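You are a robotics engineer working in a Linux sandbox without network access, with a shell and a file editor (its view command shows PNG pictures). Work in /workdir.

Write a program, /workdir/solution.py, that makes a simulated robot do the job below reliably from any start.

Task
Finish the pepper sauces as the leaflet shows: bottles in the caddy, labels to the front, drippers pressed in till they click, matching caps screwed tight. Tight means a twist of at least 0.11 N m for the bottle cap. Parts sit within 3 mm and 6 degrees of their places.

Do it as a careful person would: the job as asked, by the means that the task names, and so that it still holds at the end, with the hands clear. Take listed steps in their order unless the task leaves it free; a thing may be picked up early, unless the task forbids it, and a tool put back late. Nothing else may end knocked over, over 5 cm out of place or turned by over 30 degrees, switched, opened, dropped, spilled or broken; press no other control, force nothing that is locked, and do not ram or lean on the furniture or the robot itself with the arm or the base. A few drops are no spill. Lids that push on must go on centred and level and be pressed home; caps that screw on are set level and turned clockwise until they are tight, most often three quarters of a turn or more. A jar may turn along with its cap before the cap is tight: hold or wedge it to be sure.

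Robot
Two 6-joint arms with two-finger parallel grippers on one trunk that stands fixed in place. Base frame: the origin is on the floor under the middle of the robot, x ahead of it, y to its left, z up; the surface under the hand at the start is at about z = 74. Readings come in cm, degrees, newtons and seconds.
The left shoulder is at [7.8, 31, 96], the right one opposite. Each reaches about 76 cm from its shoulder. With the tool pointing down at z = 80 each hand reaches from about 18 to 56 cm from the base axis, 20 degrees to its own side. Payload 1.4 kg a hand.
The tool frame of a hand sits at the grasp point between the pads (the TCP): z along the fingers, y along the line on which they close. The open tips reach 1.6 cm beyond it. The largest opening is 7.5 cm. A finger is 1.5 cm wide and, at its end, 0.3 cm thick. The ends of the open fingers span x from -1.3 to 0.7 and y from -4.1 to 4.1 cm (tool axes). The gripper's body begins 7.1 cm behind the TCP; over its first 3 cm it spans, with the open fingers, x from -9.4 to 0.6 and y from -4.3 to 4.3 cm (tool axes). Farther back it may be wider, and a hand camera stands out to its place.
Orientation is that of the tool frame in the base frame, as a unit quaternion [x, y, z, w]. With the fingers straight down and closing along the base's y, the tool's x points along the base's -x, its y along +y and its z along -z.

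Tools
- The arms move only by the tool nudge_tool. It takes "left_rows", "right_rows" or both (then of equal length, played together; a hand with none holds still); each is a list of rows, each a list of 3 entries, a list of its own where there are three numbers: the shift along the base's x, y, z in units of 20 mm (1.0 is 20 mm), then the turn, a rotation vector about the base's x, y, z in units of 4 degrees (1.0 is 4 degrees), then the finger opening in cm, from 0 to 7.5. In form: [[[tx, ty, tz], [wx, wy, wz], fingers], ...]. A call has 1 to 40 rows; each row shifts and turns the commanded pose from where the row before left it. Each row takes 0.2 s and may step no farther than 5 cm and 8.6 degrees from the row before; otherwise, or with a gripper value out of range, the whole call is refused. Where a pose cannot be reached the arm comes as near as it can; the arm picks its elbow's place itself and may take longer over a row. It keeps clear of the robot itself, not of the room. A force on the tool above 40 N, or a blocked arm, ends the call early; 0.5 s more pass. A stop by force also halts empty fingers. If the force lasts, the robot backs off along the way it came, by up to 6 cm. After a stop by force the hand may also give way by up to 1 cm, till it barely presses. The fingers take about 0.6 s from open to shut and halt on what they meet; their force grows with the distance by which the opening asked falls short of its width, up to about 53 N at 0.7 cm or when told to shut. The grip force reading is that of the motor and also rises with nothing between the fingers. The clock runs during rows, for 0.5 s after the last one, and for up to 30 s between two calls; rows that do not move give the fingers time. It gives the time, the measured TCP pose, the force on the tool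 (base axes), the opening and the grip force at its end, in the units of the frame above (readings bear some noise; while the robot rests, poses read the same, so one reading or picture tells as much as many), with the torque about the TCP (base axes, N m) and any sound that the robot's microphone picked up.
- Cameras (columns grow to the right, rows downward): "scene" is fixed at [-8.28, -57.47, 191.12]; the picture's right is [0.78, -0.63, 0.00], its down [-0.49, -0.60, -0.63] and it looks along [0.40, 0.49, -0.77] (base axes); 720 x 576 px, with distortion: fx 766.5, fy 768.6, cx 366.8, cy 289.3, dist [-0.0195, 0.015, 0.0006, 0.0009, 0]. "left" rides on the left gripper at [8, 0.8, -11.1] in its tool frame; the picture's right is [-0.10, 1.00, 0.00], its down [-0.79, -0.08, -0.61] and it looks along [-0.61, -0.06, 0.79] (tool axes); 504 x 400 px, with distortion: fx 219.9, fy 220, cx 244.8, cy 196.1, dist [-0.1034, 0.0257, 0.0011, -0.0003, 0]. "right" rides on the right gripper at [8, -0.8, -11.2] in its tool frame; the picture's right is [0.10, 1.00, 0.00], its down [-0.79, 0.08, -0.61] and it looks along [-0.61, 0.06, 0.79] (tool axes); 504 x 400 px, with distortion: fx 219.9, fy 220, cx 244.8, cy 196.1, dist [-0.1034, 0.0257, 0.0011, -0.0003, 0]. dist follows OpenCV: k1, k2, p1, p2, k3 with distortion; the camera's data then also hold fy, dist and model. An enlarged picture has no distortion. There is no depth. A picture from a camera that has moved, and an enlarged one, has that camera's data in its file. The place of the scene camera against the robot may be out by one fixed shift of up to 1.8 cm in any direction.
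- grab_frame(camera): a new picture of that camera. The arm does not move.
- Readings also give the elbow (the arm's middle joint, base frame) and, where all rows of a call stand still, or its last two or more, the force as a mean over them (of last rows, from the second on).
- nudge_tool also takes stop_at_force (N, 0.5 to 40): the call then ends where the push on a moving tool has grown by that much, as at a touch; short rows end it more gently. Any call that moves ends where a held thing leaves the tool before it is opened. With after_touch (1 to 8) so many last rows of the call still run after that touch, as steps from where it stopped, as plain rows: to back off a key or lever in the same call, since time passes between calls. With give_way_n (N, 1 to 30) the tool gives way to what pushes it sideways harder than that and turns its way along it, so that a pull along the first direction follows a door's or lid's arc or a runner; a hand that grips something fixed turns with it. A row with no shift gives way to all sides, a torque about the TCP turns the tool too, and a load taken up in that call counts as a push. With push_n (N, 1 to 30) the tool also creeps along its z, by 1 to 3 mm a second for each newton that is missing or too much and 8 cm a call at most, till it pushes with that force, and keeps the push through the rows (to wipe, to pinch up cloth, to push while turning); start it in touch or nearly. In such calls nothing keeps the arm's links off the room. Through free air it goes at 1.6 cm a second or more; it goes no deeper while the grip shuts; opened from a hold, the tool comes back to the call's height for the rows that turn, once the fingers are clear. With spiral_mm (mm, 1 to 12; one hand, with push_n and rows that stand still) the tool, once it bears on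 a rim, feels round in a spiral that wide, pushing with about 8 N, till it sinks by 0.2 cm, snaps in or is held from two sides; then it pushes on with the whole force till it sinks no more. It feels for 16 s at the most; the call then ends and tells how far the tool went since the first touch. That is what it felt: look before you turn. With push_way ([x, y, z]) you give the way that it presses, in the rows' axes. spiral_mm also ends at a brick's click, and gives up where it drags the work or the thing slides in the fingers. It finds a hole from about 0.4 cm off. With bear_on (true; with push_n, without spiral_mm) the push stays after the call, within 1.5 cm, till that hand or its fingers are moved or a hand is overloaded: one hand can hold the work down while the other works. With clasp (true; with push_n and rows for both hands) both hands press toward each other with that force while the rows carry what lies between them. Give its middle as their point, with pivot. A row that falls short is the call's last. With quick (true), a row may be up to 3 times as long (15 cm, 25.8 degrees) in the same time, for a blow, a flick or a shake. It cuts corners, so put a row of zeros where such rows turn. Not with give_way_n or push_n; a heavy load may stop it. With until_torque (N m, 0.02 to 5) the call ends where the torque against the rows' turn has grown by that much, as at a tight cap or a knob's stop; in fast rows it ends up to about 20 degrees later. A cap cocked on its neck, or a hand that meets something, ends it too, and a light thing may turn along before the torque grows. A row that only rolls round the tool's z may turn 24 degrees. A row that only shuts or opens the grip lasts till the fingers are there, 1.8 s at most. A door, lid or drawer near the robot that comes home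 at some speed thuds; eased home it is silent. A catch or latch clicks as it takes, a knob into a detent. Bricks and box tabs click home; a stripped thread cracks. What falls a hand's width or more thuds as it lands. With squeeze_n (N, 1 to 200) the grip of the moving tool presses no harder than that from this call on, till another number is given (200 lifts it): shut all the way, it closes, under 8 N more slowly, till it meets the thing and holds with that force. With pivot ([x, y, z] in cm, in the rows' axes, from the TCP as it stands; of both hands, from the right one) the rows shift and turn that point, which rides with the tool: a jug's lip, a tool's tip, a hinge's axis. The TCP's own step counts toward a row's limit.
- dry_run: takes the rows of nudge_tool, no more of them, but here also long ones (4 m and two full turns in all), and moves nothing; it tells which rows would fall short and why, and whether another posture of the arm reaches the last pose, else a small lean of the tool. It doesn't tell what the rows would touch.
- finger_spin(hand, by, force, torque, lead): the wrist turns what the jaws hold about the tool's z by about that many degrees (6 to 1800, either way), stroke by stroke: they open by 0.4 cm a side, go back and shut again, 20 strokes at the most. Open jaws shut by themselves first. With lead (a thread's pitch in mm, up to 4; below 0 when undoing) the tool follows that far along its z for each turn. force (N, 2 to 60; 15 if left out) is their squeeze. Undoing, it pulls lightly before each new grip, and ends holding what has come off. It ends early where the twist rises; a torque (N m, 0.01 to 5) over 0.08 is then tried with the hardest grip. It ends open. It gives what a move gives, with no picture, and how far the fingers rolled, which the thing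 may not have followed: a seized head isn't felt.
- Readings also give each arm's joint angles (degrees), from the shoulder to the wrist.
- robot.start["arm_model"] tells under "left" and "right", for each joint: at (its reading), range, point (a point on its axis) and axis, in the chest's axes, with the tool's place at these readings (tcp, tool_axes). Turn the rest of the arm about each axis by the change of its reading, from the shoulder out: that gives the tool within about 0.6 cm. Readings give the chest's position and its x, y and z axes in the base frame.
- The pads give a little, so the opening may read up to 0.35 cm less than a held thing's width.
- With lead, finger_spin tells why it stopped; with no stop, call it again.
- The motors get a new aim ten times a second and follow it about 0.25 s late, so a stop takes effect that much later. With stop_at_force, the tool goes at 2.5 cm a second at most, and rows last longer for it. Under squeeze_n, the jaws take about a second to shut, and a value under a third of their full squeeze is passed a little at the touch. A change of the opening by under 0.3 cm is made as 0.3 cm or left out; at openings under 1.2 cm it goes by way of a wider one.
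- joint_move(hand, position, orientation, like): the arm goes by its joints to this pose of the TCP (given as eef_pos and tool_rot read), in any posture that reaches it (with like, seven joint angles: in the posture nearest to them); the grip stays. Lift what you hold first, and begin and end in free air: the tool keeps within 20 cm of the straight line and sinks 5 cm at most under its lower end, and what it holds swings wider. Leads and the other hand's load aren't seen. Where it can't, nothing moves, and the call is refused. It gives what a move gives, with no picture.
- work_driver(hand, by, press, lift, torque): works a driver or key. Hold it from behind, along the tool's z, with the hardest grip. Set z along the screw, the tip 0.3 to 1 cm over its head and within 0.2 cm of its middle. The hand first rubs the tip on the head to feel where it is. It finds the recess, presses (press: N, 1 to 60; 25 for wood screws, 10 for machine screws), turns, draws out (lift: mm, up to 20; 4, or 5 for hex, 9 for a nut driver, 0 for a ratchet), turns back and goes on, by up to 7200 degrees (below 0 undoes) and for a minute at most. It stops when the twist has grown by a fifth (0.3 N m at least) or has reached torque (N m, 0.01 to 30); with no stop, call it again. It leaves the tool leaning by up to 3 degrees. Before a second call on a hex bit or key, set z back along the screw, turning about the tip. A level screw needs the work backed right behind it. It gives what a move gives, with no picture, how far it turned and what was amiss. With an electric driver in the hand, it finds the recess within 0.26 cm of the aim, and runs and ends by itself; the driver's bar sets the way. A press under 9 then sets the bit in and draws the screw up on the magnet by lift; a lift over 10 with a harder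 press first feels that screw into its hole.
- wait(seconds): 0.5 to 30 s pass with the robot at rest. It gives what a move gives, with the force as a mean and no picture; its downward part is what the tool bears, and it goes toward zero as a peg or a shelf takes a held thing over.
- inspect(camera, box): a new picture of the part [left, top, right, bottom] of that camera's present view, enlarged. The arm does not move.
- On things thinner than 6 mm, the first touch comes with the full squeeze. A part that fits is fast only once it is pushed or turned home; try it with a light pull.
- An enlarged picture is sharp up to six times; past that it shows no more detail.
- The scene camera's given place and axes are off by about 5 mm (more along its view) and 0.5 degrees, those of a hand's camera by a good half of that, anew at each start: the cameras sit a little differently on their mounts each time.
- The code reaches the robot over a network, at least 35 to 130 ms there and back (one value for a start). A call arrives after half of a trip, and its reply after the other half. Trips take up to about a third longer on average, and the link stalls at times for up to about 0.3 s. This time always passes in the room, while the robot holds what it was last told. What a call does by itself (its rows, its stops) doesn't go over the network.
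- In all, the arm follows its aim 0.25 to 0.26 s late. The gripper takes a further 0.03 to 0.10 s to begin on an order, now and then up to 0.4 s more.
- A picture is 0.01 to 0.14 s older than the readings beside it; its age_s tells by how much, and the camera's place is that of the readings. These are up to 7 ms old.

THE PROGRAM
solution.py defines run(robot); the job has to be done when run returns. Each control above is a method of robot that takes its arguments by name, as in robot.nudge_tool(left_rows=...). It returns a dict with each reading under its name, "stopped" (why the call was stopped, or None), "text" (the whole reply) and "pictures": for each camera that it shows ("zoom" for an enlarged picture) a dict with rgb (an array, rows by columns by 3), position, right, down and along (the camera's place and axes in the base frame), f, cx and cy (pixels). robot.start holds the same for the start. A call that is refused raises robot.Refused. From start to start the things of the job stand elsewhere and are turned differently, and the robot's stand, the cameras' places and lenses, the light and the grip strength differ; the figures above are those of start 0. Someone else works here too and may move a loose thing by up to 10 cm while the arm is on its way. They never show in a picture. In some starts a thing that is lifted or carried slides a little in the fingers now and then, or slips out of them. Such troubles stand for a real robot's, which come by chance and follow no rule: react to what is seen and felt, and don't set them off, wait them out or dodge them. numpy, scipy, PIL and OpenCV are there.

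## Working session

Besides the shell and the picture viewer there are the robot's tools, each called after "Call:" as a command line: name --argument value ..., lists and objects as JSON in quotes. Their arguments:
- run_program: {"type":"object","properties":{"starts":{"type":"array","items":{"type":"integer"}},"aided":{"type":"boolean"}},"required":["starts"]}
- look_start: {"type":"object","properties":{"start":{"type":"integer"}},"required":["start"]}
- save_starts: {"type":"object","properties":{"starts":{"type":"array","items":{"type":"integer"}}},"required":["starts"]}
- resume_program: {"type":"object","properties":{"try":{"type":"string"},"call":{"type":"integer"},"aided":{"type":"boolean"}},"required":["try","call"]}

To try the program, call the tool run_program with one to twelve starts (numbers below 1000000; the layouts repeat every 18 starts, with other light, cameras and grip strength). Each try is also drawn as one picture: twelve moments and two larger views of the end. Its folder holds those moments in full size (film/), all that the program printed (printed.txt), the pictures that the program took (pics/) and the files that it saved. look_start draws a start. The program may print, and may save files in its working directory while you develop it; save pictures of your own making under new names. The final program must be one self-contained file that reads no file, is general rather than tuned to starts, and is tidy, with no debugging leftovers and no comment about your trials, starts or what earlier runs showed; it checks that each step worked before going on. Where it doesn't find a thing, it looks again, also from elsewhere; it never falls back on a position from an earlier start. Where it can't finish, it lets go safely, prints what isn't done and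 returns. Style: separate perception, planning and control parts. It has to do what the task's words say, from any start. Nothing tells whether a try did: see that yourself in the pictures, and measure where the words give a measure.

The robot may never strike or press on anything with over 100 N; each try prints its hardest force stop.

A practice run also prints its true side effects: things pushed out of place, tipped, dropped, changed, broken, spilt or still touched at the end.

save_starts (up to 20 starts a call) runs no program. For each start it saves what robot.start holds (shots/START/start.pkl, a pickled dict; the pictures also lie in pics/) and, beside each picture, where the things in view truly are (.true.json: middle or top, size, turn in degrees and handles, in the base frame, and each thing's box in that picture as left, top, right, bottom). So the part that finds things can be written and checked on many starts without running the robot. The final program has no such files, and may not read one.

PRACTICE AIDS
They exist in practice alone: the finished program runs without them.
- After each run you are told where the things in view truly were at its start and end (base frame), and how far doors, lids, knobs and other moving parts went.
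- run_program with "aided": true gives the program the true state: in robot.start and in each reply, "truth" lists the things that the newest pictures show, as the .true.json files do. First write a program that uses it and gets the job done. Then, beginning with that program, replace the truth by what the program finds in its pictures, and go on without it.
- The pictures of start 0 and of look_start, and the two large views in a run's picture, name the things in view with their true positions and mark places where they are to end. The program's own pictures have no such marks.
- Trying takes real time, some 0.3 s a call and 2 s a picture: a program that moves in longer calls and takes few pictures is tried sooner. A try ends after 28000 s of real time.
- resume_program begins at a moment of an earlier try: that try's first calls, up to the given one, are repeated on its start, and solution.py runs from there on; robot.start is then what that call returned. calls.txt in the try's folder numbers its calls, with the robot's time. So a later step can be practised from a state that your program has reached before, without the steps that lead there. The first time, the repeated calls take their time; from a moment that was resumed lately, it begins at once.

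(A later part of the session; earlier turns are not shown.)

```bash
cd /workdir/dev; cat e14.py | cut -c1-260; cat e12.py | cut -c1-260; ls ../runs | tr '\n' ' '; for d in ../runs/*; do if grep -q "until_torque=.15" $d/solution.py 2>/dev/null; then echo $d; fi; done
```

```text
def run(robot):
    L=Arm(robot,'left');R=Arm(robot,'right')
    T=truths(robot); cad=tp(pick(T,'sauce caddy',(0,0)))
    rep,b=capon(robot,R,cad,upright(50.1,-16.6),'yellow',tilt=22)
    R.lead*=0; R.send([R.joints]); R.grip(5); rep()
    c=apply(b,[0,0,10.44+2.3])
    go(R,shifted(R.pose,[0,0,4]))
    h=120
    go(R,hand_pose(c+[0,0,4],h,0))
    def cap():
        cp=near(R,CAP,upright(*c[:2],0,c[2]-2.3),'cap',slack=(.3,.3,.3,3,3,1)); return cp[:3,3]+[0,0,2.3]
    c=cap(); go(R,hand_pose(c,h,0)); c=cap(); go(R,hand_pose(c,h,0))
    robot.wait(seconds=.5); print('MARK',c,R.error,R.mount[:3,3]-R.given_mount[:3,3])
    R.grip(0,25); rep()
    for stroke in range(3):
        R.line(hand_pose(c-[0,0,1],h,0),free=False); rep()
        while h>-40:
            h-=20
            ok=R.line(hand_pose(c-[0,0,1],h,0),free=False,until_torque=.15); rep()
            if R.stopped: break
        if R.stopped: break
        R.line(hand_pose(c,h,0),free=False)
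        R.grip(5); rep()
        h=120
        go(R,hand_pose(c,h,0))
        c=cap()
        go(R,hand_pose(c,h,0))
        R.grip(0,25); rep()
    show(R.view(apply(upright(*c[:2],0,c[2]-2.3),CAP.corners),2),[],'in')
    robot.wait(seconds=.5)
def capon(robot,R,cad,c,col,head=40,tilt=0):
    R.opening=OPEN
    go(R,shifted(R.pose,[0,0,2]))
    h=R.kinematics.radial(c[:3,3])
    go(R,hand_pose(c[:3,3]+[0,0,18],h,10))
    R.calibrate()
    go(R,hand_pose(c[:3,3]+[0,0,9],h,5))
    c=look(R,CAP,c,col,'cap',slack=(1,1,1,3,3,1)); c=upright(*c[:2,3],h,c[2,3])
    g=hand_pose([0,0,2.3],0,tilt); Z=np.zeros(3)
    R.opening=5
    go(R,shifted(c@g,[0,0,3])); c=near(R,CAP,c,'cap'); c=upright(*c[:2,3],h,c[2,3])
    go(R,c@g); c=near(R,CAP,c,'cap'); c=upright(*c[:2,3],h,c[2,3])
    print(R.settle(c@g),'grip',R.grip(0,25),brief(R))
    def inhand(held,v=None):
        h=inv(R.pose)@near(R,CAP,R.pose@held,'held',slack=(.3,.15,.3,1,3,1),v=v)
        print('   held',(g@h)[:3,3],turn_of(g@h)); return h
    held=inhand(inv(R.pose)@c)
    go(R,shifted(R.pose,[0,0,18])); held=inhand(held)
    b=cad@pose([0,0,1],turn([0,0,-90]))
    seat=lambda up: pose(apply(b,[0,0,BOTTLE_TOP+up]),turn([0,0,head]))@inv(held)
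    go(R,seat(6))
    oth=lambda:[(CAP,R.pose@held),(CADDY,cad)]
    cad=look(R,CADDY,cad,'brown','cad',others=[(BOTTLE,b),oth()[0]],border=1); b=cad@pose([0,0,1],turn([0,0,-90]))
    def rep():
        T=truths(robot,'right'); tb=pick(T,'pepper sauce bottle',b[:3,3]); td=pick(T,'bottle cap',b[:3,3]); tc=pick(T,'sauce caddy',b[:3,3])
        print('   truth',np.array(td['centre'])-tb['centre']-[0,0,5.9+1.75],td['tilt'],td['yaw'],'b',tb['centre'],tb['yaw'],tc['yaw'],'vision',(R.pose@held)[:3,3]-apply(b,[0,0,BOTTLE_TOP]),R.force,R.torque,brief(R))
    P=held[:3,3]
    def both():
        nonlocal held,b
        v=R.view(np.vstack([apply(b,NECK.corners),apply(R.pose@held,CAP.corners)]),.5)
        held=inhand(held,v)
        b=near(R,PLUGGED,b,'neck',others=oth(),v=v); rep()
    for up in (2.5,1.3,.4):
        hover(R,seat(.6),P,up,across=.07,tries=12); both()
    hover(R,seat(.6),P,.4,across=.07,tries=12); rep()
    for i in range(4): R.lower(.6,P,free=False); rep()
    both()
    return rep,b
def run(robot):
    L=Arm(robot,'left');R=Arm(robot,'right')
    T=truths(robot); cad=tp(pick(T,'sauce caddy',(0,0)))
    rep,b=capon(robot,R,cad,upright(38,-32.9),'red')
    robot.wait(seconds=.5); print('MARK')
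    for i in range(6):
        R.take(robot.finger_spin(hand='right',by=90,force=25,torque=.15,lead=3)); rep(); print(extra(R))
        show(R.view(apply(b,NECK.corners+[0,0,1]),2),[],'in')
002_start7 003_start16 004_start16 004_start34 004_start6 005_start16 006_start16 007_start16 008_start16 009_start16 009_start52 010_start16 011_start16 012_start16 013_start16 014_start16 015_start16 016_start16 017_start16 018_start16 019_start16 020_start1 021_start0 021_start1 022_start19 022_start22 022_start25 022_start26 022_start31 022_start33 023_start16 024_start16 025_start1 025_start16 026_start36 026_start37 026_start38 026_start40 026_start70 ../runs/016_start16
../runs/017_start16
../runs/018_start16
```

```bash
cd /workdir/runs; grep "truth" 018_start16/printed.txt | tail -32 | sed 's/vision \[[^]]*\]//; s/   truth//' | cut -c1-190; echo; grep -v "^   held\|^ *near" 015_start16/printed.txt | tail -12 | cut -c1-330
```

```text
 [-0.1  -0.1  -0.65] 1 -80.0 b [32.8, -1.4, 80.9] -173.0 -83.0  [-1.68 -1.71  2.98] [-0.14  0.07  0.04] ['stops so far: 1, the hardest at 101 N']
 [-0.1   0.   -0.65] 2 -100.0 b [32.7, -1.5, 80.9] -174.0 -83.0  [-0.8  -1.34  3.81] [-0.09  0.06  0.09] ['stops so far: 1, the hardest at 101 N']
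 [-0.3   0.   -0.75] 2 -120.0 b [32.7, -1.5, 81.0] -174.0 -83.0  [-0.44 -1.43  3.11] [-0.11 -0.02  0.08] ['stops so far: 1, the hardest at 101 N']
 [-0.4  -0.1  -0.75] 3 -140.0 b [32.7, -1.4, 81.0] -173.0 -83.0  [ 1.73 -0.12  9.99] [-0.11  0.02  0.07] ['stops so far: 1, the hardest at 101 N']
 [-0.3   0.   -0.85] 3 -161.0 b [32.6, -1.4, 81.0] -173.0 -83.0  [ 4.16  1.47 10.72] [-0.1  0.   0.1] ['stops so far: 1, the hardest at 101 N']
 [-0.4   0.   -0.75] 3 179.0 b [32.6, -1.4, 81.0] -173.0 -83.0  [4.5  0.6  6.92] [-0.13 -0.01  0.08] ['stops so far: 1, the hardest at 101 N']
 [-0.4   0.1  -0.75] 4 159.0 b [32.6, -1.2, 81.0] -173.0 -83.0  [3.8  0.13 7.28] [-0.15  0.    0.04] ['stops so far: 1, the hardest at 101 N']
 [-0.5   0.3  -0.75] 4 139.0 b [32.6, -1.2, 81.0] -173.0 -83.0  [ 4.2  -1.16  8.29] [-0.2  -0.01  0.04] ['stops so far: 1, the hardest at 101 N']
 [ 0.    0.   -0.85] 0 139.0 b [32.9, -1.4, 80.9] -173.0 -83.0  [ 0.01 -0.94  1.17] [-0.01 -0.07  0.02] ['stops so far: 1, the hardest at 101 N']
 [ 0.1   0.   -0.85] 0 139.0 b [32.9, -1.4, 80.9] -173.0 -83.0  [-1.71 -2.17 -0.25] [ 0.03 -0.06 -0.05] ['stops so far: 1, the hardest at 101 N']
 [ 0.    0.   -0.85] 0 139.0 b [32.9, -1.4, 80.9] -173.0 -83.0  [0.37 1.65 8.83] [-0.09  0.18 -0.03] ['stops so far: 1, the hardest at 101 N']
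 [-0.1  -0.1  -0.85] 1 120.0 b [32.8, -1.4, 80.9] -174.0 -83.0  [-2.08 -2.12  3.19] [-0.1   0.04  0.07] ['stops so far: 1, the hardest at 101 N']
 [-0.2  -0.1  -0.75] 2 100.0 b [32.7, -1.4, 80.9] -174.0 -83.0  [-1.02 -1.86  2.94] [-0.09  0.02  0.05] ['stops so far: 1, the hardest at 101 N']
 [-0.3   0.   -0.95] 2 80.0 b [32.7, -1.4, 81.0] -174.0 -83.0  [-1.   -2.72  2.95] [-0.04 -0.06  0.05] ['stops so far: 1, the hardest at 101 N']
 [-0.3   0.   -0.95] 3 60.0 b [32.7, -1.4, 81.0] -173.0 -83.0  [ 2.65  1.32 10.51] [-0.1   0.06  0.06] ['stops so far: 1, the hardest at 101 N']
 [-0.3   0.   -0.95] 3 40.0 b [32.6, -1.3, 81.0] -173.0 -83.0  [3.78 1.12 9.88] [-0.04  0.07  0.07] ['stops so far: 1, the hardest at 101 N']
 [-0.4   0.   -0.95] 3 19.0 b [32.6, -1.3, 81.0] -173.0 -83.0  [4.09 0.82 6.53] [-0.13 -0.01  0.08] ['stops so far: 1, the hardest at 101 N']
 [-0.4   0.1  -0.95] 3 -1.0 b [32.6, -1.2, 81.0] -173.0 -83.0  [ 4.02 -0.55  6.83] [-0.12 -0.04  0.05] ['stops so far: 1, the hardest at 101 N']
 [-0.5   0.3  -0.95] 4 -21.0 b [32.6, -1.2, 81.0] -173.0 -83.0  [ 3.64 -1.24  7.16] [-0.15  0.01  0.05] ['stops so far: 1, the hardest at 101 N']
 [ 0.    0.   -0.95] 0 -21.0 b [32.9, -1.4, 80.9] -173.0 -83.0  [-0.53 -1.2   1.01] [ 0.05 -0.09  0.02] ['stops so far: 1, the hardest at 101 N']
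 [ 0.    0.   -0.95] 0 -21.0 b [32.9, -1.4, 80.9] -173.0 -83.0  [-0.16  0.77 -0.65] [-0.04 -0.05  0.06] ['stops so far: 1, the hardest at 101 N']
 [ 0.    0.   -0.95] 0 -21.0 b [32.9, -1.4, 80.9] -173.0 -83.0  [0.31 2.73 9.96] [-0.13  0.18 -0.03] ['stops so far: 1, the hardest at 101 N']
 [-0.1  -0.1  -0.95] 1 -40.0 b [32.8, -1.4, 80.9] -174.0 -83.0  [-2.2  -2.07  3.71] [-0.16  0.11  0.03] ['stops so far: 1, the hardest at 101 N']
 [-0.1  -0.1  -0.95] 1 -60.0 b [32.8, -1.4, 80.9] -174.0 -83.0  [-2.2  -2.1   2.44] [-0.08  0.06  0.06] ['stops so far: 1, the hardest at 101 N']
 [-0.2   0.   -0.95] 1 -80.0 b [32.8, -1.4, 80.9] -175.0 -83.0  [-2.54 -3.2   2.53] [0.01 0.05 0.07] ['stops so far: 1, the hardest at 101 N']
 [-0.2   0.   -0.95] 2 -100.0 b [32.7, -1.4, 80.9] -174.0 -83.0  [0.64 0.24 7.78] [0.02 0.07 0.08] ['stops so far: 1, the hardest at 101 N']
 [-0.2   0.1  -1.05] 2 -120.0 b [32.7, -1.3, 81.0] -174.0 -83.0  [3.36 2.03 5.42] [-0.03  0.09  0.07] ['stops so far: 1, the hardest at 101 N']
 [-0.2   0.2  -1.05] 2 -140.0 b [32.7, -1.3, 81.0] -174.0 -83.0  [3.12 1.08 5.23] [-0.07 -0.01  0.08] ['stops so far: 1, the hardest at 101 N']
 [-0.2   0.2  -1.05] 2 -161.0 b [32.7, -1.2, 81.0] -174.0 -83.0  [2.97 0.74 6.33] [-0.1  -0.03  0.06] ['stops so far: 1, the hardest at 101 N']
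 [-0.1   0.2  -1.15] 2 179.0 b [32.7, -1.2, 81.0] -174.0 -83.0  [2.19 0.5  6.02] [-0.13  0.01  0.08] ['stops so far: 1, the hardest at 101 N']
 [ 0.    0.   -1.05] 0 180.0 b [32.9, -1.4, 80.9] -174.0 -83.0  [1.21 0.51 0.1 ] [ 0.01 -0.03  0.04] ['stops so far: 1, the hardest at 101 N']
 [ 0.    0.   -1.05] 0 180.0 b [32.8, -1.4, 80.9] -174.0 -83.0  [ 0.96  0.67 -0.12] [0.   0.   0.02] ['stops so far: 1, the hardest at 101 N']

   truth [ 0.    0.1  -1.35] 5 -155.0 b [32.8, -1.3, 80.9] -173.0 -83.0 vision [ 0.26 -0.47 -0.92] [1.58 1.13 0.81] [-0.05 -0.01  0.04] ['stops so far: 1, the hardest at 101 N', 'fingers rolled: 90.0', 'strokes: 2']
['stops so far: 1, the hardest at 101 N', 'fingers rolled: 90.0', 'strokes: 2']
   truth [ 0.    0.   -1.35] 0 132.0 b [32.9, -1.3, 80.9] -173.0 -83.0 vision [-0.38 -0.15  0.04] [1.76 1.21 0.94] [0.   0.02 0.02] ['stops so far: 1, the hardest at 101 N', 'fingers rolled: 90.0', 'strokes: 3']
['stops so far: 1, the hardest at 101 N', 'fingers rolled: 90.0', 'strokes: 3']
   truth [ 0.    0.1  -1.35] 5 38.0 b [32.9, -1.3, 80.9] -173.0 -83.0 vision [-0.92 -0.11 -0.19] [1.62 1.93 0.66] [-0.01 -0.03  0.01] ['stops so far: 1, the hardest at 101 N', 'fingers rolled: 90.0', 'strokes: 2']
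['stops so far: 1, the hardest at 101 N', 'fingers rolled: 90.0', 'strokes: 2']
   truth [ 0.1   0.   -1.35] 4 -55.0 b [32.9, -1.3, 80.9] -173.0 -83.0 vision [-1.28  0.93  0.44] [1.54 1.58 0.97] [-0.03  0.    0.04] ['stops so far: 1, the hardest at 101 N', 'fingers rolled: 90.0', 'strokes: 2']
['stops so far: 1, the hardest at 101 N', 'fingers rolled: 90.0', 'strokes: 2']
   truth [ 0.    0.2  -1.35] 5 -89.0 b [32.9, -1.4, 80.9] -173.0 -83.0 vision [-0.83  0.95  1.26] [-0.55 -0.51 -0.32] [-0.03  0.04 -0.05] ['stops so far: 1, the hardest at 101 N', 'fingers rolled: 55.0', 'strokes: 3', 'stopped: the twist at the wrist rose to the torque asked for']
['stops so far: 1, the hardest at 101 N', 'fingers rolled: 55.0', 'strokes: 3', 'stopped: the twist at the wrist rose to the torque asked for']
   truth [ 0.1   0.   -1.35] 6 -89.0 b [32.9, -1.3, 80.9] -173.0 -83.0 vision [-1.43  0.74  1.89] [0.3  0.87 1.61] [-0.03  0.   -0.02] ['stops so far: 1, the hardest at 101 N', 'fingers rolled: 4.0', 'strokes: 1', 'stopped: the grip shut on nothing']
['stops so far: 1, the hardest at 101 N', 'fingers rolled: 4.0', 'strokes: 1', 'stopped: the grip shut on nothing']
```

```bash
cd /workdir/runs; for d in 016 017 018 019; do echo == $d; tail -n 14 ${d}_start16/solution.py | cut -c1-200 | head -$([ $d = 019 ] && echo 14 || echo 0); grep "truth" ${d}_start16/printed.txt | tail -9 | sed "s/vision \[[^]]*\]//; s/   truth//; s/\['stops so far: 1, the hardest at 101 N'//" | cut -c1-250; done
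```

```text
== 016
== 017
 [ 17.3  -15.3  -12.85] 0 -84.0 b [32.8, -1.3, 80.9] -172.0 -83.0  [-0.1   0.12  0.29] [-0.04  0.   -0.03] ['stops so far: 5, the hardest at 101 N']
 [ 17.3  -15.3  -12.85] 0 -84.0 b [32.8, -1.3, 80.9] -172.0 -83.0  [-0.1   0.12  0.29] [-0.04  0.   -0.03] ['stops so far: 5, the hardest at 101 N']
 [ 17.3  -15.3  -12.85] 0 -84.0 b [32.8, -1.3, 80.9] -172.0 -83.0  [-0.1   0.12  0.29] [-0.04  0.   -0.03] ['stops so far: 5, the hardest at 101 N']
 [ 17.3  -15.3  -12.85] 0 -84.0 b [32.8, -1.3, 80.9] -172.0 -83.0  [-0.1   0.12  0.29] [-0.04  0.   -0.03] ['stops so far: 5, the hardest at 101 N']
 [ 17.3  -15.3  -12.85] 0 -84.0 b [32.8, -1.3, 80.9] -172.0 -83.0  [-0.1   0.12  0.29] [-0.04  0.   -0.03] ['stops so far: 5, the hardest at 101 N']
 [ 17.3  -15.3  -12.85] 0 -84.0 b [32.8, -1.3, 80.9] -172.0 -83.0  [-0.1   0.12  0.29] [-0.04  0.   -0.03] ['stops so far: 5, the hardest at 101 N']
 [ 17.3  -15.3  -12.85] 0 -84.0 b [32.8, -1.3, 80.9] -172.0 -83.0  [-0.1   0.12  0.29] [-0.04  0.   -0.03] ['stops so far: 5, the hardest at 101 N']
 [ 17.3  -15.3  -12.85] 0 -84.0 b [32.8, -1.3, 80.9] -172.0 -83.0  [-0.36 -0.09  0.3 ] [-0.02  0.   -0.02] ['stops so far: 5, the hardest at 101 N']
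 [ 17.3  -15.3  -12.85] 0 -84.0 b [32.8, -1.3, 80.9] -172.0 -83.0  [-0.62 -0.61 -0.05] [0. 0. 0.] ['stops so far: 5, the hardest at 101 N']
== 018
 [-0.1  -0.1  -0.95] 1 -60.0 b [32.8, -1.4, 80.9] -174.0 -83.0  [-2.2  -2.1   2.44] [-0.08  0.06  0.06] ]
 [-0.2   0.   -0.95] 1 -80.0 b [32.8, -1.4, 80.9] -175.0 -83.0  [-2.54 -3.2   2.53] [0.01 0.05 0.07] ]
 [-0.2   0.   -0.95] 2 -100.0 b [32.7, -1.4, 80.9] -174.0 -83.0  [0.64 0.24 7.78] [0.02 0.07 0.08] ]
 [-0.2   0.1  -1.05] 2 -120.0 b [32.7, -1.3, 81.0] -174.0 -83.0  [3.36 2.03 5.42] [-0.03  0.09  0.07] ]
 [-0.2   0.2  -1.05] 2 -140.0 b [32.7, -1.3, 81.0] -174.0 -83.0  [3.12 1.08 5.23] [-0.07 -0.01  0.08] ]
 [-0.2   0.2  -1.05] 2 -161.0 b [32.7, -1.2, 81.0] -174.0 -83.0  [2.97 0.74 6.33] [-0.1  -0.03  0.06] ]
 [-0.1   0.2  -1.15] 2 179.0 b [32.7, -1.2, 81.0] -174.0 -83.0  [2.19 0.5  6.02] [-0.13  0.01  0.08] ]
 [ 0.    0.   -1.05] 0 180.0 b [32.9, -1.4, 80.9] -174.0 -83.0  [1.21 0.51 0.1 ] [ 0.01 -0.03  0.04] ]
 [ 0.    0.   -1.05] 0 180.0 b [32.8, -1.4, 80.9] -174.0 -83.0  [ 0.96  0.67 -0.12] [0.   0.   0.02] ]
== 019
            if R.torque[2]>.3: break
        if R.torque[2]>.3: break
        R.line(hand_pose(c,h,0),free=False)
        R.grip(5); rep('open')
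        h=120
        go(R,hand_pose(c,h,0))
        cp=near(R,CAP,upright(*c[:2],0,c[2]-2.3),'cap'); c=cp[:3,3]+[0,0,2.3]
        go(R,hand_pose(c,h,0))
        R.grip(0,25); rep('shut')
    R.line(hand_pose(c,heading_of(R.pose),0),free=False)
    R.grip(5); rep('open')
    go(R,shifted(R.pose,[0,0,4]))
    show(R.view(apply(upright(*c[:2],0,c[2]-2.3),CAP.corners),2),[],'in')
    robot.wait(seconds=.5)
```

```bash
cd /workdir/runs; tail -n 32 019_start16/solution.py | head -18 | cut -c1-220; tail -n 24 019_start16/printed.txt | sed "s/'stops so far: 1, the hardest at 101 N'//" | cut -c1-220
```

```text
            s0=_pk.load(open('/workdir/shots/16/start.pkl','rb'))
            robot.start=s0; _Arm.__init__(self,robot,side); self.take(robot.wait(seconds=.5)); self.lead=np.zeros(6)
        else: _Arm.__init__(self,robot,side)
        self.take(robot.wait(seconds=.5)); self.lead=np.zeros(6)
def run(robot):
    L=Arm(robot,'left');R=Arm(robot,'right')
    R.error=np.array([-2.55,1.47,-1.54,-0.18]); R.opening=0; R.mount=pose(R.mount[:3,3]+[-.22,-.24,.2],R.mount[:3,:3]); R.calibrated=True
    at=np.array([32.8,-1.3])
    def rep(tag=''):
        T=truths(robot,'right'); tb=pick(T,'pepper sauce bottle',at); td=pick(T,'bottle cap',at); tc=pick(T,'sauce caddy',at)
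        print(tag,'cap',np.array(td['centre'])-tb['centre']-[0,0,5.9+1.75],td['tilt'],td['yaw'],'b',tb['yaw'],tc['centre'][:2],tc['yaw'],'h %.0f'%heading_of(R.pose),R.pose[:3,3],R.force,R.torque,brief(R)[1:])
    c=R.pose[:3,3].copy(); h=120
    rep()
    for stroke in range(3):
        R.line(hand_pose(c-[0,0,.7],h,0),free=False); rep('press')
        while h>-40:
            h-=16
            ok=R.line(hand_pose(c-[0,0,.7],h,0),free=False); rep()
 cap [ 0.    0.   -1.05] 0 178.0 b -174.0 [32.9, -1.3] -83.0 h -240 [31.87 -0.69 87.78] [1.26 1.03 0.05] [0.02 0.   0.01] []
press cap [-0.1   0.   -1.05] 0 178.0 b -174.0 [32.9, -1.3] -83.0 h -240 [31.82 -0.67 87.66] [1.88 2.44 6.62] [0.   0.21 0.02] []
 cap [-0.1   0.   -1.05] 1 163.0 b -175.0 [32.9, -1.3] -83.0 h -256 [31.94 -0.72 87.65] [-1.4  -1.87  0.56] [-0.04  0.05  0.07] []
 cap [-0.1   0.   -1.05] 1 147.0 b -175.0 [32.9, -1.3] -83.0 h 88 [31.9  -0.69 87.67] [-1.88 -2.74  0.11] [-0.07 -0.02  0.03] []
 cap [-0.2   0.   -1.05] 1 131.0 b -175.0 [32.9, -1.3] -83.0 h 72 [31.95 -0.57 87.68] [-2.03 -2.87  0.15] [-0.01 -0.03  0.06] []
 cap [-0.2   0.1  -1.15] 2 115.0 b -174.0 [32.9, -1.3] -83.0 h 56 [31.99 -0.52 87.71] [-1.87 -2.8   0.03] [ 0.   -0.02  0.06] []
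 cap [-0.3   0.1  -1.15] 2 99.0 b -174.0 [32.9, -1.3] -83.0 h 40 [32.11 -0.42 87.71] [ 0.64 -0.24  5.13] [0.05 0.   0.03] []
 cap [-0.2   0.   -1.15] 2 83.0 b -174.0 [32.9, -1.3] -83.0 h 24 [32.22 -0.4  87.87] [3.   2.41 2.73] [-0.02  0.01  0.05] []
 cap [-0.2   0.1  -1.15] 3 67.0 b -174.0 [32.9, -1.3] -83.0 h 8 [32.3  -0.35 87.9 ] [3.43 2.37 2.95] [-0.01  0.01  0.06] []
 cap [-0.3   0.2  -1.15] 3 51.0 b -174.0 [32.9, -1.3] -83.0 h -8 [32.35 -0.39 87.99] [3.25 2.06 2.84] [-0.06 -0.05  0.1 ] []
 cap [-0.2   0.2  -1.25] 3 34.0 b -174.0 [32.9, -1.3] -83.0 h -24 [32.46 -0.45 88.  ] [3.02 1.36 3.16] [-0.05 -0.02  0.03] []
 cap [-0.2   0.2  -1.25] 3 18.0 b -174.0 [32.9, -1.3] -83.0 h -40 [32.48 -0.45 88.03] [3.25 1.29 3.38] [-0.08 -0.05  0.04] []
open cap [ 0.    0.   -1.25] 0 19.0 b -173.0 [32.9, -1.3] -83.0 h -40 [32.07 -0.49 88.14] [ 1.51  1.31 -0.3 ] [ 0.   -0.02 -0.02] []
1 cap share 0.83 306 moved [ 0.15 -0.04 -0.14] tilt 0.6
shut cap [ 0.    0.   -1.25] 0 19.0 b -173.0 [32.9, -1.3] -83.0 h -240 [32.   -0.77 87.49] [-1.47 -1.45  0.35] [0.04 0.   0.01] []
press cap [ 0.    0.   -1.25] 0 19.0 b -173.0 [32.9, -1.3] -83.0 h -240 [32.03 -0.73 87.45] [-0.01  1.69  6.47] [-0.02  0.14  0.04] []
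 cap [-0.1   0.   -1.25] 0 4.0 b -174.0 [32.9, -1.3] -83.0 h -256 [32.   -0.69 87.48] [-2.3  -2.48  0.99] [0.04 0.1  0.06] []
 cap [-0.1   0.   -1.25] 1 -12.0 b -174.0 [32.9, -1.3] -83.0 h 88 [32.15 -0.61 87.47] [-2.91 -2.49  1.41] [-0.01  0.1   0.05] []
 cap [-0.1   0.   -1.25] 1 -28.0 b -174.0 [32.9, -1.3] -83.0 h 72 [32.16 -0.52 87.49] [-2.69 -2.51  1.58] [0.   0.08 0.05] []
 cap [-0.1   0.   -1.25] 1 -44.0 b -175.0 [32.9, -1.3] -83.0 h 57 [32.26 -0.49 87.53] [-2.44 -3.14  1.81] [0.   0.   0.09] []
 cap [-0.1   0.   -1.25] 1 -59.0 b -175.0 [32.9, -1.3] -83.0 h 42 [32.4  -0.5  87.53] [1.05 0.84 6.22] [-0.03  0.1   0.24] []
 cap [ 0.    0.   -1.25] 1 -66.0 b -176.0 [32.9, -1.3] -83.0 h 27 [32.74 -0.45 87.65] [3.92 2.62 4.14] [-0.1   0.12  0.45] []
open cap [ 0.    0.   -1.25] 0 -65.0 b -175.0 [32.9, -1.3] -83.0 h 27 [31.79 -0.89 87.82] [ 0.49 -0.33 -0.36] [-0.01 -0.05  0.03] []
```

```bash
cd /workdir/dev; wc -l src/*.py trace.py plan.py; cat build.sh; cat src/a_geometry.py
```

```text
   273 src/a_geometry.py
   284 src/b_perception.py
   165 src/b_scene.py
   165 src/c_planning.py
   180 src/c_tasks.py
   272 src/d_control.py
   153 src/e_looking.py
   359 src/f_job.py
    99 trace.py
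    75 plan.py
  2025 total
#!/bin/bash
cd /workdir/dev
if [ "$1" = final ]; then cat src/*.py > ../solution.py; else cat src/*.py trace.py "$@" > ../solution.py; fi
python3 -m py_compile ../solution.py && wc -l ../solution.py
"""Finish the pepper sauce set: bottles into the caddy, drippers pressed in, caps screwed tight.

Lengths are in cm and angles in degrees. A pose is a 4 x 4 matrix in the base frame.
The file has five parts: geometry, perception, planning, control and the job itself.
"""
import functools
import itertools

import cv2
import numpy as np
from numpy.linalg import inv, norm
from scipy.ndimage import gaussian_filter1d
from scipy.spatial.transform import Rotation

# ======================================================================================
# Geometry: poses and the shapes of the parts and of the hand
# ======================================================================================

TABLE = 74.0
UP = np.array([0.0, 0.0, 1.0])
COLOURS = ("green", "yellow", "red")    # left to right, as on the leaflet and the caddy's strip
POCKET_PITCH, POCKET_FLOOR, CADDY_TOP = 7.5, 1.0, 4.0
BOTTLE_TOP, CAP_TOP, REST_TOP, REST_PITCH = 11.8, 3.5, 1.6, 5.0
CAP_LOOSE, CAP_TIGHT = BOTTLE_TOP - 0.65, BOTTLE_TOP - 1.25     # where a cap's rim stands on its bottle
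PLUG, FLANGE, SPOUT = 0.8, 0.92, 1.71   # a dripper's frame lies on the underside of its flange
FINGERTIP, OPEN = 1.6, 7.5


def turn(vector):
    """The rotation matrix of a rotation vector. Like the helpers below, it also takes stacks."""
    vector = np.array(vector, float)
    return Rotation.from_rotvec(vector.reshape(-1, 3), degrees=True).as_matrix().reshape(*vector.shape, 3)


def turn_of(frame):
    matrix = frame[..., :3, :3]
    return Rotation.from_matrix(matrix.reshape(-1, 3, 3)).as_rotvec(degrees=True).reshape(matrix.shape[:-1])


def about_z(angle):
    return turn(np.multiply.outer(angle, UP))


def spun(angle):
    return pose(rotation=about_z(angle))


def pose(position=(0, 0, 0), rotation=np.eye(3)):
    result = np.zeros((*np.broadcast_shapes(np.shape(position)[:-1], rotation.shape[:-2]), 4, 4))
    result[..., :3, :3], result[..., :3, 3], result[..., 3, 3] = rotation, position, 1
    return result


def place_of(frame):
    return frame[..., :3, 3]


def upright(place, yaw=0.0, z=TABLE):
    return pose(np.asarray(place, float)[..., :2] @ np.eye(2, 3) + z * UP, about_z(yaw))


def apply(frame, points):
    offset = place_of(frame) if np.ndim(points) == 1 or frame.ndim == 2 else place_of(frame)[..., None, :]
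    return np.asarray(points, float) @ frame[..., :3, :3].swapaxes(-1, -2) + offset


def shifted(frame, shift):
    return pose(shift) @ frame


def wrap(angle, period=360.0):
    return (angle + period / 2) % period - period / 2


def bearing(vector):
    return np.degrees(np.arctan2(vector[..., 1], vector[..., 0]))


def yaw_of(frame):
    return bearing(frame[..., :3, 0])


def tilt_of(frame):
    """How far a frame's z leans from the vertical, whether it points up or down."""
    return np.degrees(np.arccos(np.minimum(np.abs(frame[..., 2, 2]), 1)))


def levelled(frame, point):
    """The upright pose with the same turn about z that leaves one point of the frame where it is."""
    return pose(apply(frame, point), about_z(yaw_of(frame))) @ pose(-np.asarray(point, float))


def apart(a, b):
    return norm(a[..., :2, 3] - b[..., :2, 3], axis=-1)


def glide(start, end, shares):
    """Poses at some shares of the way from one upright pose to another."""
    shares = np.asarray(shares, float)
    return shifted(start @ spun(shares * wrap(yaw_of(end) - yaw_of(start))), np.multiply.outer(shares, place_of(end - start)))


def grid(*axes):
    return np.stack(np.meshgrid(*axes, indexing="ij"), -1).reshape(-1, len(axes)).astype(float)


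def hand_pose(position, heading, tilt=0.0):
    """The fingers point down, then swing forward by `tilt`; the camera trails the heading."""
    return pose(position, about_z(heading) @ turn(np.multiply.outer(tilt, [0, -1, 0])) @ np.diag([-1.0, 1.0, -1.0]))


def heading_of(hand):
    return bearing(hand[..., :3, 1]) - 90.0


class Loft:
    """A solid through level sections, each a rounded rectangle.

    A section is (z, half length, half width, corner radius, mark[, x, y]). Its mark tells how its
    rim shows in a picture: 1 as a crease, 0 only in silhouette, -1 not dependably.
    """

    def __init__(self, sections, at=(0, 0), hole=False, glass=False):
        table = np.array([(*row, 0, 0)[:7] for row in sections], float)
        table[:, 5:] += at
        self.table, self.hole, self.glass, self.sharp = table, hole, glass, table[:, 3].max() == 0
        count = 1 if self.sharp else 9
        angles = np.concatenate([np.linspace(0, np.pi / 2, count) + k * np.pi / 2 for k in range(4)])
        signs = np.repeat([[1, 1], [-1, 1], [-1, -1], [1, -1]], count, 0)
        outward = np.c_[np.cos(angles), np.sin(angles)]
        self.rings = np.array([np.c_[signs * [a - r + 1e-4, b - r + 1e-4] + r * outward + [x, y],
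                                     np.full(len(angles), z)] for z, a, b, r, _, x, y in table])
        self.next = np.roll(self.rings, -1, 1)
        self.normals = np.cross(self.next[1:] - self.rings[:-1], self.rings[1:] - self.next[:-1])

    def depth(self, points):
        """How far points lie inside the solid; negative outside."""
        z, table = points[..., 2], self.table
        a, b, r, x, y = (np.interp(z, table[:, 0], table[:, k]) for k in (1, 2, 3, 5, 6))
        dx, dy = np.abs(points[..., 0] - x) - a + r, np.abs(points[..., 1] - y) - b + r
        side = r - np.hypot(np.maximum(dx, 0), np.maximum(dy, 0)) - np.minimum(np.maximum(dx, dy), 0)
        return np.minimum(side, np.minimum(z - table[0, 0], table[-1, 0] - z + self.hole))

    def cloud(self, spacing=1.5):
        """Points that fill a sharp loft, or lie round the rims of a round one."""
        if not self.sharp:
            return self.rings[:, ::4].reshape(-1, 3)
        table, points = self.table, []
        for z in np.linspace(table[0, 0], table[-1, 0], int(np.ptp(table[:, 0]) / spacing) + 2):
            a, b, x, y = (np.interp(z, table[:, 0], table[:, k]) for k in (1, 2, 5, 6))
            points.append(grid(*(np.linspace(m - h, m + h, int(2 * h / spacing) + 2) for m, h in ((x, a), (y, b))), [z]))
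        return np.vstack(points)

    def edges(self, eye):
        """Starts and ends of the silhouette and crease segments, seen from `eye`."""
        facing = np.einsum("ijk,ijk->ij", self.normals, eye - self.rings[:-1]) > 0
        row = np.ones((1, facing.shape[1]), bool)
        faces = np.vstack([row & (eye[2] < self.table[0, 0]), facing, row & (eye[2] > self.table[-1, 0])])
        mark = self.table[:, 4:5]
        rim = ((faces[:-1] != faces[1:]) & (mark >= 0)) | ((faces[:-1] | faces[1:]) & (mark > 0))
        before = np.roll(facing, 1, 1)
        side = (facing | before) if self.sharp else (facing != before)
        if self.hole:
            rim, side = row & (mark > 0), side & False
        return (np.vstack([self.rings[rim], self.rings[:-1][side]]),
                np.vstack([self.next[rim], self.rings[1:][side]]))


class Shape:
    """A union of lofts, less the lofts that are holes."""

    def __init__(self, *lofts):
        self.lofts = lofts
        self.solids = [loft for loft in lofts if not loft.hole]
        self.corners = np.vstack([loft.rings.reshape(-1, 3) for loft in self.solids])
        self.middle = (self.corners.min(0) + self.corners.max(0)) / 2
        self.radius = norm(self.corners - self.middle, axis=1).max()
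        self.cloud = np.vstack([loft.cloud() for loft in self.solids])
        rim = lofts[0].rings[0][::1 if lofts[0].sharp else 4]
        self.foot = np.linspace(rim, np.roll(rim, 1, 0), 12 if lofts[0].sharp else 2, endpoint=False).reshape(-1, 3)

    def depth(self, points):
        depth = np.max([loft.depth(points) for loft in self.solids], 0)
        for loft in self.lofts:
            if loft.hole:
                depth = np.minimum(depth, -loft.depth(points))
        return depth

    def edges(self, eye):
        starts, ends = zip(*(loft.edges(eye) for loft in self.lofts))
        return np.vstack(starts), np.vstack(ends)


def circle(z, radius, mark=0):
    return z, radius, radius, radius, mark


def dripper_head(at=(0, 0), z=0.0):
    return (Loft([circle(z, 1.0), circle(z + FLANGE, 1.0, 1)], at),
            Loft([circle(z + FLANGE, 0.47, -1), circle(z + SPOUT, 0.31, 1)], at),
            Loft([circle(z + SPOUT - 0.2, 0.11), circle(z + SPOUT, 0.11, 1)], at, hole=True))


@functools.lru_cache(64)
def hand_shape(opening):
    """The two fingers and the gripper's body, in the tool frame."""
    profile = ((-7.5, -9.4, 2.2), (-5.2, -6.0, 2.2), (-3.0, -3.5, 1.3), (-1.3, -2.2, 0.6), (1.6, -0.35, 0.25))
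    fingers = [Loft([(z, (0.58 - back) / 2, thick / 2, 0, 0, (0.58 + back) / 2, sign * (opening + thick) / 2)
                     for z, back, thick in profile]) for sign in (-1, 1)]
    return Shape(*fingers, Loft([(-11.0, 5.0, 5.6, 0, 0, -4.4, 0), (-6.0, 4.1, 5.6, 0, 0, -3.5, 0)]))


CADDY = Shape(Loft([(0, 11.8, 4.0, 0, -1), (CADDY_TOP, 11.8, 4.0, 0, 1)]),
              *(Loft([(POCKET_FLOOR, 2.07, 2.07, 0, 0), (3.77, 2.07, 2.07, 0, 1), (CADDY_TOP, 2.25, 2.25, 0, 1)],
                     (k * POCKET_PITCH, 0), hole=True) for k in (-1, 0, 1)))
NECK = Shape(Loft([circle(9.0, 1.113, -1), circle(10.44, 1.113, -1)]),
             Loft([circle(10.44, 1.113, 1), circle(BOTTLE_TOP, 1.113, 1)], glass=True),
             Loft([circle(11.0, 0.635), circle(BOTTLE_TOP, 0.635, 1)], hole=True))
BOTTLE = Shape(Loft([(0, 1.97, 1.97, 0.5, 0), (7.8, 1.97, 1.97, 0.5, 0), (9.48, 0.79, 0.79, 0.17, -1)]), *NECK.lofts)
CAP = Shape(Loft([circle(0, 1.495), circle(3.33, 1.495, 1), circle(CAP_TOP, 1.35, 1)]))
DRIPPER = Shape(*dripper_head())
PLUGGED = Shape(*BOTTLE.solids, *dripper_head(z=BOTTLE_TOP))
REST = Shape(Loft([(0, 7.5, 2.0, 0, -1), (REST_TOP, 7.5, 2.0, 0, 1)]))


class Thing:
    """A part of the job. It rides on its carrier, which is another part or an arm, or lies loose."""

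    def __init__(self, name, shape, colour, period=0):
        self.name, self.shape, self.colour = name, shape, colour
        self.period = period        # the turn after which its shape looks the same; 0 if it is round
        self.faces = np.zeros(360 // (period or 360))   # evidence for each side being the front
        self.carrier = self.local = self.seat = None
        self.doubt = 0.0            # how far off its place may be

    @property
    def known(self):
        return self.local is not None and (not self.seated or self.carrier.known)

    @property
    def seated(self):
        return isinstance(self.carrier, Thing)

    @property
    def base(self):
        """The thing at the bottom of its stack."""
        return self.carrier.base if self.seated else self

    @property
    def pose(self):
        return self.local if self.carrier is None else self.carrier.pose @ self.local

    def put(self, frame, carrier=None):
        self.carrier, self.local = carrier, frame if carrier is None else inv(carrier.pose) @ frame

    def sit(self, carrier, seat):
        self.carrier, self.local, self.seat = carrier, seat, seat

    def forget(self):
        self.carrier = self.local = None
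        self.faces[:] = 0

    def rides_on(self, other):
        return self.carrier is other or (self.seated and self.carrier.rides_on(other))

    @property
    def front(self):
        """The turn from its pose to the one that has its label or strip toward -y, or None while in doubt."""
        order = np.argsort(self.faces)
        best, second = self.faces[order[-1]], self.faces[order[-2]]
        if best - second > 0.5 and (best > 0.5 or second < -0.5):
            return spun(order[-1] * self.period)
        return None
```

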